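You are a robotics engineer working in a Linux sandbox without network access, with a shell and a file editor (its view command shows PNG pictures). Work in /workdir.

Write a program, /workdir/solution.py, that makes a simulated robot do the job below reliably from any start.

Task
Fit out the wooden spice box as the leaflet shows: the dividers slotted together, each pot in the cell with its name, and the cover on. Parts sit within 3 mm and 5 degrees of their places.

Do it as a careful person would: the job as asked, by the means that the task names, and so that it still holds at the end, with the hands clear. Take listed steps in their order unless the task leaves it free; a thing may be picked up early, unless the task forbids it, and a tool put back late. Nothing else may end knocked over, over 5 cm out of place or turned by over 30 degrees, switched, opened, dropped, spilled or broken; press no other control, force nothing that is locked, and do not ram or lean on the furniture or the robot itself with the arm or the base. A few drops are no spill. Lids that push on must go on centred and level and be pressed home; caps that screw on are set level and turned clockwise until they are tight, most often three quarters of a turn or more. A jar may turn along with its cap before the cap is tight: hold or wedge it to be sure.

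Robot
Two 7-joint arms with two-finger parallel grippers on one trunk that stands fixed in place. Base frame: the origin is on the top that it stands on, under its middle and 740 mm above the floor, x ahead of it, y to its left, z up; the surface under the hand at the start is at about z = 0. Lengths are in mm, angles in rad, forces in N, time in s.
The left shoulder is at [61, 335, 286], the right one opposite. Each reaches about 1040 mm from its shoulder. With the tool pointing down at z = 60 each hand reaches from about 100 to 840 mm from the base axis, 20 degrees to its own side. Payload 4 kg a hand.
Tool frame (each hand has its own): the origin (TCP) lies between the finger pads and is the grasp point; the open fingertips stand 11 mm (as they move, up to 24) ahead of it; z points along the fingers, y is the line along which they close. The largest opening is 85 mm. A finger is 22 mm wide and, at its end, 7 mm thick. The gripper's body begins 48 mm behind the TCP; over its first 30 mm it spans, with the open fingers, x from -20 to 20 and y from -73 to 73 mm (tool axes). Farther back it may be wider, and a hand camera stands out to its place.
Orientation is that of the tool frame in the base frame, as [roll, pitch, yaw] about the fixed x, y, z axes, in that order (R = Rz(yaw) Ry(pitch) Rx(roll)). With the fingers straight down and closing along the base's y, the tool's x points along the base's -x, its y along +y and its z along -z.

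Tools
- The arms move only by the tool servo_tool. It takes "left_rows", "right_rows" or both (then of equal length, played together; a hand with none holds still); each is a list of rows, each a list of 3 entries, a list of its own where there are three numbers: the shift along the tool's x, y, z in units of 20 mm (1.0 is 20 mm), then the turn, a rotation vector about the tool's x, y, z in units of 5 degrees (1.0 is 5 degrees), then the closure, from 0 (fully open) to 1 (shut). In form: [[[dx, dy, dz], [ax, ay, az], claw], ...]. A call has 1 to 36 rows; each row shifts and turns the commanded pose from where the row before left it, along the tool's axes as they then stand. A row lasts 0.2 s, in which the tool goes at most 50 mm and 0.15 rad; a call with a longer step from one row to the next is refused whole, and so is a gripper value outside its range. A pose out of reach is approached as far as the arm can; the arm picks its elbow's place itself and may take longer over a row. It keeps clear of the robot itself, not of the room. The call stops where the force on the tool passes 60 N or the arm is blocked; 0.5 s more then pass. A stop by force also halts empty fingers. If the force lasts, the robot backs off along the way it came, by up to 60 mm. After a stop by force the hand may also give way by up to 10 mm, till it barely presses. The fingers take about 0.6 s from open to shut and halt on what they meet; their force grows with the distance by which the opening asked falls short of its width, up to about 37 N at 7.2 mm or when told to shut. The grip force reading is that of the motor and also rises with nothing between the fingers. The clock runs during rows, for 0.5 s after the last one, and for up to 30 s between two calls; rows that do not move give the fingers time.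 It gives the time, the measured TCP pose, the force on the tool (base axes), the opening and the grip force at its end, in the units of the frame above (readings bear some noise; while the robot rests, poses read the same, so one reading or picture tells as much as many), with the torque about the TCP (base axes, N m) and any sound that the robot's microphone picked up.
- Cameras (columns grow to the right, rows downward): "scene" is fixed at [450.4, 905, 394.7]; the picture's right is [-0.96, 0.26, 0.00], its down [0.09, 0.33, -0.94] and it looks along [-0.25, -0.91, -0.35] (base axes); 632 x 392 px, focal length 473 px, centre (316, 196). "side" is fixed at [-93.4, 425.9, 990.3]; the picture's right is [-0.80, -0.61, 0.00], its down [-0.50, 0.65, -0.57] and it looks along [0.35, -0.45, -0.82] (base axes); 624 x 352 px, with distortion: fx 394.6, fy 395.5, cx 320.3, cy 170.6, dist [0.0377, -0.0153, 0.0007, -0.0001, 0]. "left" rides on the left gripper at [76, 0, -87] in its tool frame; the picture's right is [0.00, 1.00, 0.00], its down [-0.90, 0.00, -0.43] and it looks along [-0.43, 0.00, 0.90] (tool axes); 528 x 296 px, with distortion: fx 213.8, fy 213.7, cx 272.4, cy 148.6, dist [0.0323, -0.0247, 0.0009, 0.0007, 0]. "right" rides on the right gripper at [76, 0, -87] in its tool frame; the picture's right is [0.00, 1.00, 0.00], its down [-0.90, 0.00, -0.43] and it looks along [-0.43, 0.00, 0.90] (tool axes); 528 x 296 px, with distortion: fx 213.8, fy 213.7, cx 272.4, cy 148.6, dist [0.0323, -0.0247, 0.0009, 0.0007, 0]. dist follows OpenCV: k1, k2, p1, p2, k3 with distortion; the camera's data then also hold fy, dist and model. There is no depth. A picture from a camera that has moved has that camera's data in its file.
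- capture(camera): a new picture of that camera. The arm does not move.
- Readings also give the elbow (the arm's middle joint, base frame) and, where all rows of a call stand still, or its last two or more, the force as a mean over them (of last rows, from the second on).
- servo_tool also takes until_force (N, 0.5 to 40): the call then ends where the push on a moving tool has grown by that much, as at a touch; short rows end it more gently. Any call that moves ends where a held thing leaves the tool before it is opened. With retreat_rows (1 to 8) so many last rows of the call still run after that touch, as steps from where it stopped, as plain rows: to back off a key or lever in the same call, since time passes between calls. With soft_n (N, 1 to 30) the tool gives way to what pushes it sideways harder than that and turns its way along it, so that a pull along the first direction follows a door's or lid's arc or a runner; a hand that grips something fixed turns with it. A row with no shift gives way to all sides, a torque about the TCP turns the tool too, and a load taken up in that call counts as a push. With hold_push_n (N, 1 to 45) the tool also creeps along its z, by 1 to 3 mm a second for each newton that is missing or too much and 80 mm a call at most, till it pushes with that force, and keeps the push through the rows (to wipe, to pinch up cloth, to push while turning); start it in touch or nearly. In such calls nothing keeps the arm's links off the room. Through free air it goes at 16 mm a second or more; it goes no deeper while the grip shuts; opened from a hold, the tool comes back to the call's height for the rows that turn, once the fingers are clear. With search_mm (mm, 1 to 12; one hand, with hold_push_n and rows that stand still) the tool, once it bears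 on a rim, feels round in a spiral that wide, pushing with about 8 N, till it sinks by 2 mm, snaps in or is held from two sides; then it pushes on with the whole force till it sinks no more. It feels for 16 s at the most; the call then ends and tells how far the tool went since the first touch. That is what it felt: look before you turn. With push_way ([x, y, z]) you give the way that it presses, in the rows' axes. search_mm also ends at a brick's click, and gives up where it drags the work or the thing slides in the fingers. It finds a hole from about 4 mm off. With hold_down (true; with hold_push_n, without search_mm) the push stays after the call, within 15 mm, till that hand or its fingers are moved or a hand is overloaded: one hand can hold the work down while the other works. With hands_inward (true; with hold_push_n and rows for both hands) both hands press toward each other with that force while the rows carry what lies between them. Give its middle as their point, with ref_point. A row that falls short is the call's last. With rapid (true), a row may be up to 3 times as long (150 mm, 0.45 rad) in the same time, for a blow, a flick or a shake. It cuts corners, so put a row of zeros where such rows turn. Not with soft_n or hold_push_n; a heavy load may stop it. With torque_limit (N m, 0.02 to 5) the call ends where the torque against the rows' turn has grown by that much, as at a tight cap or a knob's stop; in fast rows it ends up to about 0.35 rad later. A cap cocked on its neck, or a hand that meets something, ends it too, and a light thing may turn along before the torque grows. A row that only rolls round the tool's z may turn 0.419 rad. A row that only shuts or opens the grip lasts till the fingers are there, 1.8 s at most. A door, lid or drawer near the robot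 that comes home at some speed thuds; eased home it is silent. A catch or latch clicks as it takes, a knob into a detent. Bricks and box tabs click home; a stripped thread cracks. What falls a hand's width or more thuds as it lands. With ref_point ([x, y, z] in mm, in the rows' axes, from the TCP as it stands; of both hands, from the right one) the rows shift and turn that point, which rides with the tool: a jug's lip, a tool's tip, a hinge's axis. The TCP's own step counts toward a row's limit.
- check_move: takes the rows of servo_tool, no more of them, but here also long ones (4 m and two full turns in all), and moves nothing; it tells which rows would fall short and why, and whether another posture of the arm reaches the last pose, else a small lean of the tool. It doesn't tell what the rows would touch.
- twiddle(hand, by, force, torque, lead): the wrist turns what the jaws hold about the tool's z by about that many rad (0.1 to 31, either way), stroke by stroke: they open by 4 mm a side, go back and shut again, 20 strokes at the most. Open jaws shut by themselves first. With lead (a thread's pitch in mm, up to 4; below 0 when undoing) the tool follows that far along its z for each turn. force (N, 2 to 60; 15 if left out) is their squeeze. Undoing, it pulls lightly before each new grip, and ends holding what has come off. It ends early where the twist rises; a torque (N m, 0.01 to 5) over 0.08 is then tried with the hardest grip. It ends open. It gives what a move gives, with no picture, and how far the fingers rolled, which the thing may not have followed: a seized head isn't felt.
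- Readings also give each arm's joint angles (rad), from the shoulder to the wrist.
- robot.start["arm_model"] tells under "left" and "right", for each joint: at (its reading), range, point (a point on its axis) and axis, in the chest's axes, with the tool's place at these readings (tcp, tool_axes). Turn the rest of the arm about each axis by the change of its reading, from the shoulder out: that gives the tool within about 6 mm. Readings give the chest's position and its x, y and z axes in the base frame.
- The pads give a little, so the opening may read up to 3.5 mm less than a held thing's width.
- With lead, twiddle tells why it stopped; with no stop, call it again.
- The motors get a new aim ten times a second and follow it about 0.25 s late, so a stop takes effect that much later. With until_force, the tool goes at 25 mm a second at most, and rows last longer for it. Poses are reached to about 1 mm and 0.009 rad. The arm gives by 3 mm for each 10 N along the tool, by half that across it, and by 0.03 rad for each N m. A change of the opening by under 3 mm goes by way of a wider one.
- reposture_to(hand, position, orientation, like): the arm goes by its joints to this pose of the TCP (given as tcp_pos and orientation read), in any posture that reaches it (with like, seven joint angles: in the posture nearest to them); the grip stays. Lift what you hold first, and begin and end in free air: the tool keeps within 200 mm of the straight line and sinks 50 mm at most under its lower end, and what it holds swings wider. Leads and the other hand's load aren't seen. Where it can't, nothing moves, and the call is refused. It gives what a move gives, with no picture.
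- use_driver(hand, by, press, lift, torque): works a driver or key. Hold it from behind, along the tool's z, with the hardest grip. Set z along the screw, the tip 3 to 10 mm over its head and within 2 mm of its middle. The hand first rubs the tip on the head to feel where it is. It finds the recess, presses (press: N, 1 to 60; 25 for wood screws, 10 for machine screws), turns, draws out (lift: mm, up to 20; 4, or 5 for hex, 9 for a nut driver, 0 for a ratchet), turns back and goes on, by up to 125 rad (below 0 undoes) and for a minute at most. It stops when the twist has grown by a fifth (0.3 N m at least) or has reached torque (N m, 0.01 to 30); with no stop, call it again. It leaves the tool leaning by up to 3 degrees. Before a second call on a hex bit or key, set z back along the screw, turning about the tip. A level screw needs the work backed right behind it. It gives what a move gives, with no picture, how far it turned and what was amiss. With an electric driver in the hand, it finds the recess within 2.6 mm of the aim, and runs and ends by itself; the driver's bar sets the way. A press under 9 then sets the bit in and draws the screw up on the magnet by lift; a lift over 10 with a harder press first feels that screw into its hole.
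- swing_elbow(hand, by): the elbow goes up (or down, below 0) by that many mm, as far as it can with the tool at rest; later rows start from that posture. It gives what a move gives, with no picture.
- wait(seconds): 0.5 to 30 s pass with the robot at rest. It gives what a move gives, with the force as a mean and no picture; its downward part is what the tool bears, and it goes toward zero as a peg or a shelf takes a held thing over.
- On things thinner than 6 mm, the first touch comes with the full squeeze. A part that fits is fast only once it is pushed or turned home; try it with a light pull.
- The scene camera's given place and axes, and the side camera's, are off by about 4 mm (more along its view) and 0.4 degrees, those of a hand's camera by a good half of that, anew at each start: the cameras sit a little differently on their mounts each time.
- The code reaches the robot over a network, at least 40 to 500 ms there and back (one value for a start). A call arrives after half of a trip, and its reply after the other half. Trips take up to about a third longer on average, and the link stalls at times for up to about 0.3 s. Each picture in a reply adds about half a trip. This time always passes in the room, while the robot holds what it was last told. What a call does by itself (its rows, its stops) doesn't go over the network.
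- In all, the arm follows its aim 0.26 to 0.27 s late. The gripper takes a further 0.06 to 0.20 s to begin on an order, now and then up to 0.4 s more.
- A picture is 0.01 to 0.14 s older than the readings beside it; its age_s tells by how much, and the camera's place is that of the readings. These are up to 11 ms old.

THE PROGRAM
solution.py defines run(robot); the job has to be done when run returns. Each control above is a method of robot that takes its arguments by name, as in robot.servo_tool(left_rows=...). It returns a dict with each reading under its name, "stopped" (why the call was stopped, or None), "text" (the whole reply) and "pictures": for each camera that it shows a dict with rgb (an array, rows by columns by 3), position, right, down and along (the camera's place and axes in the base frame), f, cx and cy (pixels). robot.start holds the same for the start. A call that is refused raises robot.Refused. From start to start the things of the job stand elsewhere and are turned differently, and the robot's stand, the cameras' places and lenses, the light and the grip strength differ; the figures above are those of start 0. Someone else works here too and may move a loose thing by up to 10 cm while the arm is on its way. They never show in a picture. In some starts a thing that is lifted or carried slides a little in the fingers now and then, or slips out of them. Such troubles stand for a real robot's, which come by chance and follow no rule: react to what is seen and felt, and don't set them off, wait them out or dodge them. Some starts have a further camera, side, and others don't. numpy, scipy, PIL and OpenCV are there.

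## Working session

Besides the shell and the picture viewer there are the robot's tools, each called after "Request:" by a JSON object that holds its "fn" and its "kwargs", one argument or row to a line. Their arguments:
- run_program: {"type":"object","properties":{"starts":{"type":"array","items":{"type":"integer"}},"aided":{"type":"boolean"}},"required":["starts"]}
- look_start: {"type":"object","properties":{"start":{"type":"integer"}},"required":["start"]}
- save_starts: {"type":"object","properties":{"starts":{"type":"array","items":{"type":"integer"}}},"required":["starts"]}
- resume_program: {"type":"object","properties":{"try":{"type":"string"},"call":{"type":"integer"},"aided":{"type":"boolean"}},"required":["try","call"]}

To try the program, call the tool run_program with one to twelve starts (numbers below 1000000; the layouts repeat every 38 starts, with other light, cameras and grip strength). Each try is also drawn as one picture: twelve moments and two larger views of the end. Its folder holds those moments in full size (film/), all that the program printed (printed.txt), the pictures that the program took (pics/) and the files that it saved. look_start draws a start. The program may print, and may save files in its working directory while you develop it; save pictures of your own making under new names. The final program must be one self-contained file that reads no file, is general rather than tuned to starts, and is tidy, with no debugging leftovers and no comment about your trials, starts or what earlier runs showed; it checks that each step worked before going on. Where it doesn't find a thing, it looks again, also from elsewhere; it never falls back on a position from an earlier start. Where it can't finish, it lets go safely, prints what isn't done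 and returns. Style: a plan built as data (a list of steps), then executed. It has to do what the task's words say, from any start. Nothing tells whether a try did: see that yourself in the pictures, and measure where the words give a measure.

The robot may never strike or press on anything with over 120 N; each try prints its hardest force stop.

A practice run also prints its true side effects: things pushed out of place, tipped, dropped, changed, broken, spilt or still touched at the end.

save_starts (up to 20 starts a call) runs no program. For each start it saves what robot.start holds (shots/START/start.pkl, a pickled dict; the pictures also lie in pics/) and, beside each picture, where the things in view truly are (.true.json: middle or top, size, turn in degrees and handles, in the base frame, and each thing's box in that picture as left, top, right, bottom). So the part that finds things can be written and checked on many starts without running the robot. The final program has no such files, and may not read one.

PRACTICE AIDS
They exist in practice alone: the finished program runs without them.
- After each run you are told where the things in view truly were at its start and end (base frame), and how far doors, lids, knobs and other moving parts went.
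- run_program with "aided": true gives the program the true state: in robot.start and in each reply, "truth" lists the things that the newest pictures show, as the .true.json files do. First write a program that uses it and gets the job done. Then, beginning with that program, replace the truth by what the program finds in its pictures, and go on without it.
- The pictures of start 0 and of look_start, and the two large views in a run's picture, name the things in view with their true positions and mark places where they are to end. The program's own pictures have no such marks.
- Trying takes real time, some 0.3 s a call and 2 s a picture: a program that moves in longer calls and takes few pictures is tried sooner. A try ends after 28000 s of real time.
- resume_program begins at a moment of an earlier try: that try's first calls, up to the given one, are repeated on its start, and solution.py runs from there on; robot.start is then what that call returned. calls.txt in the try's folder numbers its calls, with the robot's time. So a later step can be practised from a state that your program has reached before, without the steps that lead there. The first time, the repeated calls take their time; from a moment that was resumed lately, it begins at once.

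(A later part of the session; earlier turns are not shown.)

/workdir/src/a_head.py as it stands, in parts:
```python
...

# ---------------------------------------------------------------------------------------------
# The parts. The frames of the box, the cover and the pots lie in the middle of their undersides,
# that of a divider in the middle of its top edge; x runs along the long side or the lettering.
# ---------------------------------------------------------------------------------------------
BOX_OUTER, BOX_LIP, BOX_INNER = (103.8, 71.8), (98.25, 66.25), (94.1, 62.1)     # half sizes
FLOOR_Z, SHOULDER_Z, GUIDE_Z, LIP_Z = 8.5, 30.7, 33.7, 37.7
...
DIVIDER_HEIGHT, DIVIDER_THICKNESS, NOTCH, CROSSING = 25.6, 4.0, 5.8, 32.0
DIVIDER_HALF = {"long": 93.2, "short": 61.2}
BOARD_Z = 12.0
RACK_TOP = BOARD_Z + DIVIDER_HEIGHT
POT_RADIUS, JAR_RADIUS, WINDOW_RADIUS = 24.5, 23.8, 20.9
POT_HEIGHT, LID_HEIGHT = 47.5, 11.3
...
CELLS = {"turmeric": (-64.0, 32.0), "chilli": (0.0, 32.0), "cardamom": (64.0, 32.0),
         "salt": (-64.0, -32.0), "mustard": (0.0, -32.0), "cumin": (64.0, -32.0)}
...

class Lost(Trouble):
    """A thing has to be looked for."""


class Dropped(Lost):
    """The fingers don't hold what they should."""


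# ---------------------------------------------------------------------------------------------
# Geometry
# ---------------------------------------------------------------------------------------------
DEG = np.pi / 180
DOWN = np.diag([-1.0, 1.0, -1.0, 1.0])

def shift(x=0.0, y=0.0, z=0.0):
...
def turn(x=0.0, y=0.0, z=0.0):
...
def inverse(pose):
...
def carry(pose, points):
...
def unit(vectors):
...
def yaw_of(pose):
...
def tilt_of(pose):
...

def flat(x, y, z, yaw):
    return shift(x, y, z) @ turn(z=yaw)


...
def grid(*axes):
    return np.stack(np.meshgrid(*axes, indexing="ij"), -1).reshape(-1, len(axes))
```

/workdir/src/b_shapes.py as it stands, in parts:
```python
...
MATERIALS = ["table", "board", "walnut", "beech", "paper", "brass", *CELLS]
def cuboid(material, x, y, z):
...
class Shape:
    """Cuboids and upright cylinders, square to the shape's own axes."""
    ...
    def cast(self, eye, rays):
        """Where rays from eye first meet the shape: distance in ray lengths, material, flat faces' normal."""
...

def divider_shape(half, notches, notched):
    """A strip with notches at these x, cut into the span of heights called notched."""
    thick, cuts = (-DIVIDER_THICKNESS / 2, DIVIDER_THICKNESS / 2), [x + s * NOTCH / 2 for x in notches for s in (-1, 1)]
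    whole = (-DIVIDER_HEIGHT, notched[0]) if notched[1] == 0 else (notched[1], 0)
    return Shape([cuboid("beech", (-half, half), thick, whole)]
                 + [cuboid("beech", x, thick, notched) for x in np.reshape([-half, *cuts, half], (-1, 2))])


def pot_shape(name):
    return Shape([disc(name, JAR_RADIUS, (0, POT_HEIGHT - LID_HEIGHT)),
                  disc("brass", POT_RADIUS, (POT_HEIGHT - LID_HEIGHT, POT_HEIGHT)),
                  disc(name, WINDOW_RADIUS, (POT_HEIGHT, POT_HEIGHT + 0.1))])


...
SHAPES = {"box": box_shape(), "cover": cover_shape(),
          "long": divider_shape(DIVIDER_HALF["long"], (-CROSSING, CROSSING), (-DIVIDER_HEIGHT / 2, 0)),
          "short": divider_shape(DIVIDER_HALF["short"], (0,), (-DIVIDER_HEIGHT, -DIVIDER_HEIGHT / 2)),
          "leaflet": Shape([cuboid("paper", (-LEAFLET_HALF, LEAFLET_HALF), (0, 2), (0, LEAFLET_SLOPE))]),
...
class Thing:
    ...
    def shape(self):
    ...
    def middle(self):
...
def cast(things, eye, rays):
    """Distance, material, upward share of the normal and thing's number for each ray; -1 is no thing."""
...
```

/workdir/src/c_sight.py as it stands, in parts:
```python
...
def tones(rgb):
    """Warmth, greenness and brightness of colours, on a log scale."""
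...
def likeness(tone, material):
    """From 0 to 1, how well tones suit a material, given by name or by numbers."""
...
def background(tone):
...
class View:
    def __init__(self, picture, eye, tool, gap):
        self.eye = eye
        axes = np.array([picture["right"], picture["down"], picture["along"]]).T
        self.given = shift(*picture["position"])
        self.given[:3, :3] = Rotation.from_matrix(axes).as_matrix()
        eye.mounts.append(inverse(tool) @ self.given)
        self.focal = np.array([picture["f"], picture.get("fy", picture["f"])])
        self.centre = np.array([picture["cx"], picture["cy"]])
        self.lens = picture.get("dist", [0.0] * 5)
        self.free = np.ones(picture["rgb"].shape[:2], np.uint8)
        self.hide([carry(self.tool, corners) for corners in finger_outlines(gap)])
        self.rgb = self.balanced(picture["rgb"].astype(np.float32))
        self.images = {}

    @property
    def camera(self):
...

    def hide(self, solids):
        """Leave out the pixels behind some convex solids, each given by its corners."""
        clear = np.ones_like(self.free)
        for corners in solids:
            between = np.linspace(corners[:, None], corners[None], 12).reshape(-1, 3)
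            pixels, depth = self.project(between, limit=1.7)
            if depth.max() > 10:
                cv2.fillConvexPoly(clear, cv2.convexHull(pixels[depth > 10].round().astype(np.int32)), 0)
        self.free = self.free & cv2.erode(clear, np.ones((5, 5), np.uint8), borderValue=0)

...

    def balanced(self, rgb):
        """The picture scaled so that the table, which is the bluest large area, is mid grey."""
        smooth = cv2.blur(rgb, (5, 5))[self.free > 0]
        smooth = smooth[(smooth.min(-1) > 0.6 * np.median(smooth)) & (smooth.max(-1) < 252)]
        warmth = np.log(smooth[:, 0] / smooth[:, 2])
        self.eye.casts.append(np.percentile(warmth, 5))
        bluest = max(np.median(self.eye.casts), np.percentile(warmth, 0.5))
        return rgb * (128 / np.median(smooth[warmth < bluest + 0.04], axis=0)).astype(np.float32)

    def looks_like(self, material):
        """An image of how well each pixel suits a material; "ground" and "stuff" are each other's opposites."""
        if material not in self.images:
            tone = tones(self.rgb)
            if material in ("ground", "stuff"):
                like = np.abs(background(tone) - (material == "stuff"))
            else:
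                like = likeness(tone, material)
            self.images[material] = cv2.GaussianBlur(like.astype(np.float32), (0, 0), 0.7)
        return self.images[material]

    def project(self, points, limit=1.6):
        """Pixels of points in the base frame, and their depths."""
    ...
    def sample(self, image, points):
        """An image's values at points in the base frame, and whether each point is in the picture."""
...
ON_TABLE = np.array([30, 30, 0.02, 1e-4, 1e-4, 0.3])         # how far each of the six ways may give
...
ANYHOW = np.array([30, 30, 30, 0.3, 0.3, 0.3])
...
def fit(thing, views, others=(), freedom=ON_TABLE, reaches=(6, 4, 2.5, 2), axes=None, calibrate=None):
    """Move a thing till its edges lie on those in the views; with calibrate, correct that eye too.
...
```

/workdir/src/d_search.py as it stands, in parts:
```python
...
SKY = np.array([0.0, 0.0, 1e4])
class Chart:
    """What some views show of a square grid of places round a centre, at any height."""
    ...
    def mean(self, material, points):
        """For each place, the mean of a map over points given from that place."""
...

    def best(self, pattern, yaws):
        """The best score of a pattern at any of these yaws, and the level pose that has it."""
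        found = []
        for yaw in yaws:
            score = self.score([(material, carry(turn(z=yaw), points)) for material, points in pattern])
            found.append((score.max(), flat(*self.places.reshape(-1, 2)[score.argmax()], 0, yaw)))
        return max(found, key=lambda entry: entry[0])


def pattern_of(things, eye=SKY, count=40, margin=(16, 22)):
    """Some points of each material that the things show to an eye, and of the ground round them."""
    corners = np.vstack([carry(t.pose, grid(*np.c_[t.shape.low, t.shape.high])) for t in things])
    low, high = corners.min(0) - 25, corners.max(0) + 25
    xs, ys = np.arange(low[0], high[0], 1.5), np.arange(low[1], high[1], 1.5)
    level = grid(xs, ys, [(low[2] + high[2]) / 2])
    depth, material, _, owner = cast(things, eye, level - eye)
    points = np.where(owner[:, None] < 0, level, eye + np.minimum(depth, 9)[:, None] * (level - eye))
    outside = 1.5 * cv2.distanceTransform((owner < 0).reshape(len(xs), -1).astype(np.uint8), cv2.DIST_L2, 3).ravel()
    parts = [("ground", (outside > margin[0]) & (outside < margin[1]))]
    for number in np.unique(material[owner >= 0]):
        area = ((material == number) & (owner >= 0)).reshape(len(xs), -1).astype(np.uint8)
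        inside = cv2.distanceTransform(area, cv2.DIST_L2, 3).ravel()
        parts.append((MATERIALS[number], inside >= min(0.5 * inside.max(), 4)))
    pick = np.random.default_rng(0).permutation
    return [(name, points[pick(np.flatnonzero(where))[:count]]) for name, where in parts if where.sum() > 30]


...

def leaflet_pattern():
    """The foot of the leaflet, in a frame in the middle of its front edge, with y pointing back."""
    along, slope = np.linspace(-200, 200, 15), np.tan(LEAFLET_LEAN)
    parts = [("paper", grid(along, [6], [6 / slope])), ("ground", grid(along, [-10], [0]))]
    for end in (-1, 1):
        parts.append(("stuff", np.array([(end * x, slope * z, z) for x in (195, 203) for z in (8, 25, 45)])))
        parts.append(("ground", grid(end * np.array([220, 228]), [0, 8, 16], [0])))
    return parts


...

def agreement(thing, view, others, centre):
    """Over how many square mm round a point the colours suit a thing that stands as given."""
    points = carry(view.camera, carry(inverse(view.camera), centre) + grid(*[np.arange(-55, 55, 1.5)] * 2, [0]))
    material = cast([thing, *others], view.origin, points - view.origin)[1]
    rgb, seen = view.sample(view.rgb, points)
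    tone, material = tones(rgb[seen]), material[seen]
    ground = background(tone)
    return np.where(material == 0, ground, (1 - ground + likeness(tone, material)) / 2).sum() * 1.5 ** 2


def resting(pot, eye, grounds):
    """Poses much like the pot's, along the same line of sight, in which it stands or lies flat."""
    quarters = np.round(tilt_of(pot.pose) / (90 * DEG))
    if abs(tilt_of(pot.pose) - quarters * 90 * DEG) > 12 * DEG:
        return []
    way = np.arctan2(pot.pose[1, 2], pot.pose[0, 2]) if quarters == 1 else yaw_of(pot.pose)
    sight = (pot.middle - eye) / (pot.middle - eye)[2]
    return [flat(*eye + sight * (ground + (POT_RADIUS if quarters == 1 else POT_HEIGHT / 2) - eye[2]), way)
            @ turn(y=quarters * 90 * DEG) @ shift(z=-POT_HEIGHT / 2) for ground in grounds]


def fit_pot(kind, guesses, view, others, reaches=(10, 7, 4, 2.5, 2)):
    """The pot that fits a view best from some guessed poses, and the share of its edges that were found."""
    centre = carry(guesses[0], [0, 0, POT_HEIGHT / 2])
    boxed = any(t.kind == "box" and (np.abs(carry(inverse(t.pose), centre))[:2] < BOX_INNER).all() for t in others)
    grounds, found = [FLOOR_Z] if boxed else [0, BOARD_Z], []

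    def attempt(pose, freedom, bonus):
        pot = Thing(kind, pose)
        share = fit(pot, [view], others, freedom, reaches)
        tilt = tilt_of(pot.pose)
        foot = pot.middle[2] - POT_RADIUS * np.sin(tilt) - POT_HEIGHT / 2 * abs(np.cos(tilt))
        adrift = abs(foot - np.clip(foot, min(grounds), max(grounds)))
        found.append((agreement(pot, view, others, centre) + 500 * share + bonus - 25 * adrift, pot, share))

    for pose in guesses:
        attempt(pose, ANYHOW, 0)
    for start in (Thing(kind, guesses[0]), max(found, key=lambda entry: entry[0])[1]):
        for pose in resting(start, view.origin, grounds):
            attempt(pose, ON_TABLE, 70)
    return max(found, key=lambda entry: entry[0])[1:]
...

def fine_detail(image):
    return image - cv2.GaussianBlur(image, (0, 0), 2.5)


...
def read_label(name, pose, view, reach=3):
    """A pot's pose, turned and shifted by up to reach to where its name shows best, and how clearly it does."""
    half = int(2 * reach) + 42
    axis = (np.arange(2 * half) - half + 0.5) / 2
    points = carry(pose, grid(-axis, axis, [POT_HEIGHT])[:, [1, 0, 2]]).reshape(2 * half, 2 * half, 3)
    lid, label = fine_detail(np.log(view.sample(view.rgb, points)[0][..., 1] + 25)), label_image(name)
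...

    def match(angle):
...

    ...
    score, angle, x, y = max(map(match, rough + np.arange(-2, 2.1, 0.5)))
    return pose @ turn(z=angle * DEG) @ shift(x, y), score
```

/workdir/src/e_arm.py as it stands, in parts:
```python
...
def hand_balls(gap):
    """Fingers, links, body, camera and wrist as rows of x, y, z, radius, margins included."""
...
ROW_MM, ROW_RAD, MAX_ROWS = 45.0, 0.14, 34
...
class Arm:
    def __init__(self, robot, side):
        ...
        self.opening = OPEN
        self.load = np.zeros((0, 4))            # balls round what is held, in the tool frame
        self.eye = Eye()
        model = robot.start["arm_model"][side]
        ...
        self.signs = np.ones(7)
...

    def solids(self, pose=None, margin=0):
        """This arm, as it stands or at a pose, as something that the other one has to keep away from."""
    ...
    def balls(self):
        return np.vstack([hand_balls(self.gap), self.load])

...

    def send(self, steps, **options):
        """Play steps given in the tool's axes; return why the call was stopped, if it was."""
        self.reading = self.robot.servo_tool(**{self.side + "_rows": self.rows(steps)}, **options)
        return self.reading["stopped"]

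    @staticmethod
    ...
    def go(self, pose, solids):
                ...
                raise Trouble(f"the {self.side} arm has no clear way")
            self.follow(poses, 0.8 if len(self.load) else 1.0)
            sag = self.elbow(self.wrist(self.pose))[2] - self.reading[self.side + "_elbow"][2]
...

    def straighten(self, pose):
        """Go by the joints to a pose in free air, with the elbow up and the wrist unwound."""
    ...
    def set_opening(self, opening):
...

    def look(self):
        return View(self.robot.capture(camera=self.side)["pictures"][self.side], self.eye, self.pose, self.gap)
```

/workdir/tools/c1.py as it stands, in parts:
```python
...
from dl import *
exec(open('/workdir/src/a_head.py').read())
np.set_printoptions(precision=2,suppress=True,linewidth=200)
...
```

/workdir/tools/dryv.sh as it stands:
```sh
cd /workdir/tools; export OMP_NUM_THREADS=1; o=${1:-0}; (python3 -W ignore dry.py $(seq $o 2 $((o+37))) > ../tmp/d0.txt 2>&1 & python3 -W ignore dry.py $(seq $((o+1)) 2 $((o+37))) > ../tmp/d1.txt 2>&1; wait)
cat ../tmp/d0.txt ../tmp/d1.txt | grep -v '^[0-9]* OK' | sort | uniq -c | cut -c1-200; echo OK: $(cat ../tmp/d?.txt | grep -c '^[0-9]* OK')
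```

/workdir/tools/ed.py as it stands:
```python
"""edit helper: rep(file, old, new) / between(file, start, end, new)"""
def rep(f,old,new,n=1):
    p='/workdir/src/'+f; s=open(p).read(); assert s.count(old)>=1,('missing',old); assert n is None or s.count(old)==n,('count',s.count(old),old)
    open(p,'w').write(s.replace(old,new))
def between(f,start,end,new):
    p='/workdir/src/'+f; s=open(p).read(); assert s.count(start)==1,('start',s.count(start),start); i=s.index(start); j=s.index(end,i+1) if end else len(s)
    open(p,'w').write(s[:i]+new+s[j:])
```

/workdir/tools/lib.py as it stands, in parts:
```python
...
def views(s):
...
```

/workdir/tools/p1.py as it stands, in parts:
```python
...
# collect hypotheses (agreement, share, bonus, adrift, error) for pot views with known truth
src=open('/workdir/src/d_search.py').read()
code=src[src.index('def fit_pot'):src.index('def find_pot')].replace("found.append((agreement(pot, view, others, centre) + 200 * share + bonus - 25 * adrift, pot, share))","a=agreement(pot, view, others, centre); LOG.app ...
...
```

```bash
cd /workdir/tools; cat > /tmp/e1.py <<'EOF'
import sys; sys.path.insert(0,'/workdir/tools')
from ed import *
# ---- head
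rep('a_head.py','''# that of a divider in the middle of its top edge; x runs along the long side or the lettering.''','''# that of a divider in its very middle; x runs along the long side or the lettering.''')
rep('a_head.py','''RACK_TOP = BOARD_Z + DIVIDER_HEIGHT
''','''RACK_Z, SLOT_Z = BOARD_Z + DIVIDER_HEIGHT / 2, FLOOR_Z + DIVIDER_HEIGHT / 2     # of a divider's middle
''')
between('a_head.py','class Lost(Trouble):','# -------','''class Lost(Trouble):
    """A thing has to be looked for."""

    def __init__(self, name):
        super().__init__(f"the {name} is not in sight")
        self.name = name


class Dropped(Exception):
    """The fingers don't hold what they should."""


''')
rep('a_head.py','''def flat(x, y, z, yaw):''','''def slope_and_roll(pose):
    """What is left of an orientation without its yaw: a turn about y, and one about x after it."""
    return turn(y=-np.arcsin(np.clip(pose[2, 0], -1, 1))), turn(x=np.arctan2(pose[2, 1], pose[2, 2]))


def flat(x, y, z, yaw):''')
rep('a_head.py','''.reshape(-1, len(axes))
''','''.reshape(-1, len(axes))


def best_of(entries):
    """Of tuples that begin with a score, the one with the highest."""
    return max(entries, key=lambda entry: entry[0])
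''')
# ---- shapes
between('b_shapes.py','def divider_shape','def pot_shape','''def divider_shape(half, notches, edge):
    """A strip with notches at these x, cut from its upper edge (1) or its lower one (-1)."""
    thick, cuts = (-DIVIDER_THICKNESS / 2, DIVIDER_THICKNESS / 2), [x + s * NOTCH / 2 for x in notches for s in (-1, 1)]
    whole, notched = (sorted((0, side * DIVIDER_HEIGHT / 2)) for side in (-edge, edge))
    return Shape([cuboid("beech", (-half, half), thick, whole)]
                 + [cuboid("beech", x, thick, notched) for x in np.reshape([-half, *cuts, half], (-1, 2))])


''')
rep('b_shapes.py','(-CROSSING, CROSSING), (-DIVIDER_HEIGHT / 2, 0)),','(-CROSSING, CROSSING), 1),')
rep('b_shapes.py','(0,), (-DIVIDER_HEIGHT, -DIVIDER_HEIGHT / 2)),','(0,), -1),')
# ---- sight
rep('c_sight.py','''        self.images = {}

''','''        self.known, self.images = 0.0, {}

''')
between('c_sight.py','    def hide(self','    def balanced','''    def outline(self, solids):
        """The pixels at the picture's rim, and behind or next to some convex solids, each given by its corners."""
        mask = np.zeros_like(self.free)
        for corners in solids:
            between = np.linspace(corners[:, None], corners[None], 12).reshape(-1, 3)
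            pixels, depth = self.project(between, limit=1.7)
            if depth.max() > 10:
                cv2.fillConvexPoly(mask, cv2.convexHull(pixels[depth > 10].round().astype(np.int32)), 1)
        return cv2.dilate(mask, np.ones((5, 5), np.uint8), borderValue=1)

    def hide(self, solids):
        self.free = self.free & (1 - self.outline(solids))

    def beside(self, things):
        """This view with the colours that some things account for taken as ground, and without the leaflet."""
        view, tone = copy.copy(self), tones(self.rgb)
        view.images = {}
        for thing in things:
            if thing.kind == "leaflet":
                view.hide(thing.corners)
                continue
            for number in np.unique(thing.shape.material):
                outline = self.outline(thing.corners[thing.shape.material == number])
                view.known = np.maximum(view.known, outline * likeness(tone, number))
        return view

''')
between('c_sight.py','            if material in ("ground", "stuff"):','            self.images[material]','''            if material in ("ground", "stuff"):
                like = np.abs(np.maximum(background(tone), self.known) - (material == "stuff"))
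            else:
                like = likeness(tone, material)
                like -= 0.8 * np.minimum(like, self.known)
''')
# ---- search
between('d_search.py','    def best(self','def pattern_of','''    def best(self, pattern, yaws, rest=shift()):
        """The best score of a pattern that rests like this at any of these yaws, and the pose that has it."""
        found = []
        for yaw in yaws:
            score = self.score([(material, carry(turn(z=yaw) @ rest, points)) for material, points in pattern])
            found.append((score.max(), flat(*self.places.reshape(-1, 2)[score.argmax()], 0, yaw) @ rest))
        return best_of(found)


''')
between('d_search.py','def pattern_of','def leaflet_pattern','''def pattern_of(thing, eye=SKY, count=40, margin=(16, 22)):
    """Some points of each material that a thing shows to an eye, and of the ground round it."""
    corners = thing.corners.reshape(-1, 3)
    low, high = corners.min(0) - 25, corners.max(0) + 25
    xs, ys = np.arange(low[0], high[0], 1.5), np.arange(low[1], high[1], 1.5)
    level = grid(xs, ys, [(low[2] + high[2]) / 2])
    depth, material, _, owner = cast([thing], eye, level - eye)
    points = np.where(owner[:, None] < 0, level, eye + np.minimum(depth, 9)[:, None] * (level - eye))
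    outside = 1.5 * cv2.distanceTransform((owner < 0).reshape(len(xs), -1).astype(np.uint8), cv2.DIST_L2, 3).ravel()
    parts = [("ground", (outside > margin[0]) & (outside < margin[1]))]
    for number in np.unique(material[owner >= 0]):
        area = ((material == number) & (owner >= 0)).reshape(len(xs), -1).astype(np.uint8)
        inside = cv2.distanceTransform(area, cv2.DIST_L2, 3).ravel()
        parts.append((MATERIALS[number], inside >= min(0.5 * inside.max(), 4)))
    pick = np.random.default_rng(0).permutation
    return [(name, points[pick(np.flatnonzero(where))[:count]]) for name, where in parts if where.sum() > 30]


def divider_pattern(half):
    """A divider's middle line and the ground round it, which show alike whether it stands or lies."""
    along = np.linspace(6 - half, half - 6, 12)
    parts = [("beech", grid(along, [0], [-5, 5])), ("ground", grid(along, [-22, 22], [0]))]
    for end in (-1, 1):
        parts.append(("beech", grid(end * (half - np.array([5, 12])), [0], [-5, 5])))
        parts.append(("ground", grid(end * (half + np.array([8, 16])), [0], [-8, 8])))
    return parts


EMPTY_BOX = [part for part in pattern_of(Thing("box", shift())) if part[0] != "beech"]
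PATTERNS = {"box": [part for part in EMPTY_BOX if part[0] in ("ground", "walnut")],
            "cover": pattern_of(Thing("cover", shift())),
            **{kind: divider_pattern(half) for kind, half in DIVIDER_HALF.items()}}


''')
between('d_search.py','# ---------------------------------------------------------------------------------------------\n# Pots, which','def fine_detail','''def agreement(thing, view, others, centre):
    """By how many square mm, as far off as centre, the colours suit the other things better with this one added."""
    corners = carry(inverse(view.camera), thing.corners).reshape(-1, 3)
    depth = carry(inverse(view.camera), centre)[2]
    spots = (corners[:, :2] * depth / np.maximum(corners[:, 2:], 20)).clip(-1.3 * depth, 1.3 * depth)
    points = carry(view.camera, grid(*[np.arange(axis.min(), axis.max() + 1, 1.5) for axis in spots.T], [depth]))
    _, material, _, owner = cast([thing, *others], view.origin, points - view.origin)
    points, material = points[owner == 0], material[owner == 0]
    if not len(points):
        return 0.0
    rgb, seen = view.sample(view.rgb, points)
    tone, both = tones(rgb), np.stack([material, cast(others, view.origin, points - view.origin)[1]])
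    suits = np.where(both == 0, background(tone), (1 - background(tone) + likeness(tone, both)) / 2)
    return (seen * (suits[0] - suits[1])).sum() * 1.5 ** 2


def merit(thing, share, views, others, centre):
    """What speaks for a fitted pose: its colours, and the share of its edges that were found."""
    return np.mean([agreement(thing, view, others, centre) for view in views]) + 500 * share


def fallen_poses(thing, chart):
    """Rough poses at which a chart may show the box, the cover or a divider, the likeliest first."""
    yaws, rests = np.arange(0, 180, 4) * DEG, [shift(z=z) for z in (4, 20, 36, 56)]
    if thing.kind == "box":
        yaws, rests = yaw_of(thing.pose) + np.arange(-60, 61, 4) * DEG, [shift()]
    elif thing.kind in DIVIDER_HALF:
        rests = [shift(z=z) @ turn(y=np.arcsin(rise / DIVIDER_HALF[thing.kind]))
                 for z, rise in grid((3, 14, 26, 38), (0, 11, -11, 23, -23)) if abs(rise) < z]
    return [pose for _, pose in sorted((chart.best(PATTERNS[thing.kind], yaws, rest) for rest in rests),
                                       key=lambda entry: -entry[0])]


def fit_fallen(kind, guesses, views, others):
    """The share of edges found and the pose that fits the views best from some rough poses, tipped every way."""
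    if kind in DIVIDER_HALF:
        tips = [turn(x=roll * DEG) for roll in range(0, 360, 45)]
    else:
        tips = [turn(x=x * DEG, y=y * DEG) for x, y in ((0, 0), (15, 0), (-15, 0), (0, 12), (0, -12))]
    found = []
    for guess, tip in itertools.product(guesses, tips[:1] if kind == "box" else tips):
        thing = Thing(kind, guess @ tip)
        share = fit(thing, views, others, ON_TABLE if kind == "box" else ANYHOW, (14, 9, 6, 4, 2.5, 2))
        found.append((merit(thing, share, views, others, guesses[0][:3, 3]), share, thing.pose))
    return best_of(found)[1:]


# ---------------------------------------------------------------------------------------------
# Pots, which may stand, lean or lie
# ---------------------------------------------------------------------------------------------
LEGIBLE = 0.55                                  # how clearly a name has to show on a lid


def ring(radius, z, count=16):
    angles = np.arange(count) * 2 * np.pi / count
    return np.c_[radius * np.cos(angles), radius * np.sin(angles), np.full(count, z)]


ANY_POT = [("stuff", np.vstack([ring(8, 30, 4), ring(17, 30, 8)])), ("stuff", ring(12, 42, 8)),
           ("brass", np.vstack([ring(22, 45), ring(22, 33), ring(12, 45, 8)])),
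           ("ground", ring(42, 30)), ("ground", ring(48, 30))]


def pot_places(chart, taken=(), rises=(0,)):
    """Places that look like a pot, raised by any of so much, and are not taken by things; the likeliest first."""
    score = np.max([chart.score([(material, points + [0, 0, rise]) for material, points in ANY_POT])
                    * (chart.mean("stuff", ring(10, 30 + rise)) > 0.5) for rise in rises], 0)
    peaks = (score == maximum_filter(score, int(44 / chart.cell))) & (score > 0.4)
    places = chart.places[peaks][np.argsort(-score[peaks])]
    for thing in taken:
        local = carry(inverse(thing.pose), np.c_[places, np.full(len(places), thing.middle[2])])
        places = places[np.maximum(thing.shape.low - local, local - thing.shape.high).max(-1) > 8]
    return places


def spice_scores(pose, views):
    """For each spice, the share of a pot at this pose that has its colour; glare passes for salt."""
    shares = []
    for view in views:
        points = dict(pattern_of(Thing("salt", pose), view.origin, count=200)).get("salt", pose[None, :3, 3])
        rgb, seen = view.sample(view.rgb, points)
        if seen.mean() > 0.5:
            shares.append([likeness(tones(rgb[seen]), name).mean() * (0.4 if name == "salt" else 1) for name in CELLS])
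    return dict(zip(CELLS, np.mean(shares or [np.zeros(len(CELLS))], 0)))


def foot_of(pot):
    """The height of a pot's lowest point."""
    tilt = tilt_of(pot.pose)
    return pot.middle[2] - POT_RADIUS * np.sin(tilt) - POT_HEIGHT / 2 * abs(np.cos(tilt))


def resting(pot, eye, grounds):
    """Poses much like the pot's, along the same line of sight, in which it stands or lies flat."""
    quarters = np.round(tilt_of(pot.pose) / (90 * DEG))
    if abs(tilt_of(pot.pose) - quarters * 90 * DEG) > 12 * DEG:
        return []
    way = np.arctan2(pot.pose[1, 2], pot.pose[0, 2]) if quarters == 1 else yaw_of(pot.pose)
    sight = (pot.middle - eye) / (pot.middle - eye)[2]
    return [flat(*eye + sight * (ground + (POT_RADIUS if quarters == 1 else POT_HEIGHT / 2) - eye[2]), way)
            @ turn(y=quarters * 90 * DEG) @ shift(z=-POT_HEIGHT / 2) for ground in grounds]


def fit_pot(name, guesses, views, others, reaches=(10, 7, 4, 2.5, 2)):
    """From some guessed poses, how surely the views show a pot, and where.

    One view tells little of its distance, so then it is expected to rest on something.
    """
    first, found = Thing(name, guesses[0]), []
    boxed = any(t.kind == "box" and (np.abs(carry(inverse(t.pose), first.middle))[:2] < BOX_INNER).all() for t in others)
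    grounds = [foot_of(first)] if foot_of(first) > BOARD_Z + 6 else [FLOOR_Z] if boxed else [0, BOARD_Z]

    def attempt(pose, freedom, bonus):
        pot = Thing(name, pose)
        share = fit(pot, views, others, freedom, reaches)
        adrift = abs(foot_of(pot) - np.clip(foot_of(pot), min(grounds), max(grounds))) * (len(views) == 1)
        found.append((merit(pot, share, views, others, first.middle) + bonus - 25 * adrift, share, pot))

    for pose in guesses:
        attempt(pose, ANYHOW, 0)
    for start in (first, best_of(found)[2]):
        for pose in resting(start, views[0].origin, grounds):
            attempt(pose, ON_TABLE, 70)
    _, share, pot = best_of(found)
    clearness, pose = best_of(read_label(name, pot.pose, view) for view in views)
    if clearness < LEGIBLE:
        return share, pot.pose
    return max(share, clearness), shift(*(pot.pose - pose)[:3, 3] * (0.5 if share > 0.5 else 0)) @ pose


def find_pot(views, place, others, name=None, heights=(30,)):
    """How surely the views show a pot near a place, with its middle at about one of these heights, and where."""
    charts = [Chart([view.beside(others)], place, 64, 2.0) for view in views]
    near, guesses = np.linalg.norm(charts[0].places - place, axis=-1) < 24, []
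    for height, (tilt, count) in itertools.product(heights, ((0, 1), (20, 8), (50, 8), (90, 16), (135, 8), (180, 1))):
        for way in np.arange(count) * 2 * np.pi / count:
            pose, score = flat(0, 0, height, way) @ turn(y=tilt * DEG) @ shift(z=-POT_HEIGHT / 2), near
            for view, chart in zip(views, charts):
                pattern = pattern_of(Thing("salt", pose), view.origin - [*place, 0], margin=(3, 7))
                score = score * chart.score([("stuff" if part == "salt" else part, points) for part, points in pattern])
            guesses.append((score.max(), shift(*charts[0].places.reshape(-1, 2)[score.argmax()]) @ pose))
    likeliest = [pose for _, pose in sorted(guesses, key=lambda guess: -guess[0])[:5]]
    scores = spice_scores(likeliest[0], views)
    return fit_pot(name or max(scores, key=scores.get), [guesses[0][1], *likeliest], views, others)


''')
rep('d_search.py','''    """A pot's pose, turned and shifted by up to reach to where its name shows best, and how clearly it does."""
''','''    """How clearly a name shows on a lid, and the pot's pose turned and shifted by up to reach to suit it."""
    if unit(view.origin - carry(pose, [0, 0, POT_HEIGHT])) @ pose[:3, 2] < 0.35:
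        return 0.0, pose
''')
rep('d_search.py','return pose @ turn(z=angle * DEG) @ shift(x, y), score','return score, pose @ turn(z=angle * DEG) @ shift(x, y)')
# ---- arm
rep('e_arm.py','''        self.load = np.zeros((0, 4))            # balls round what is held, in the tool frame
''','''        self.load = self.width = None           # balls round what is held, in the tool frame, and how wide it is
''')
rep('e_arm.py','return np.vstack([hand_balls(self.gap), self.load])','return np.vstack([hand_balls(self.gap), self.load]) if self.width else hand_balls(self.gap)')
rep('e_arm.py','0.8 if len(self.load) else 1.0','0.8 if self.width else 1.0')
rep('e_arm.py','''**options)
        return self.reading["stopped"]
''','''**options)
        if self.width and not self.holds(self.width):
            raise Dropped
        return self.reading["stopped"]
''')
rep('e_arm.py','''    def solids(self, pose=None''','''    def holds(self, width):
        return 0.4 < self.gap / width < 1.8

    def solids(self, pose=None''')
rep('e_arm.py','''    def straighten(self, pose):''','''    def feel(self, way, force):
        """Go gently by a shift and a turn in the tool's axes; say whether something was met."""
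        rows = min(int(np.linalg.norm(way[:3]) / 4) + 1, MAX_ROWS)
        return bool(self.send([way / rows] * rows + [np.zeros(6)], until_force=force))

    def straighten(self, pose):''')
rep('e_arm.py','''    def look(self):''','''    def release(self, opening):
        self.load = self.width = None
        self.set_opening(opening)

    def look(self):''')
EOF
python3 /tmp/e1.py; cd ..; grep -n "reach=3" src/d_search.py
```

```text
271:def read_label(name, pose, view, reach=3):
```

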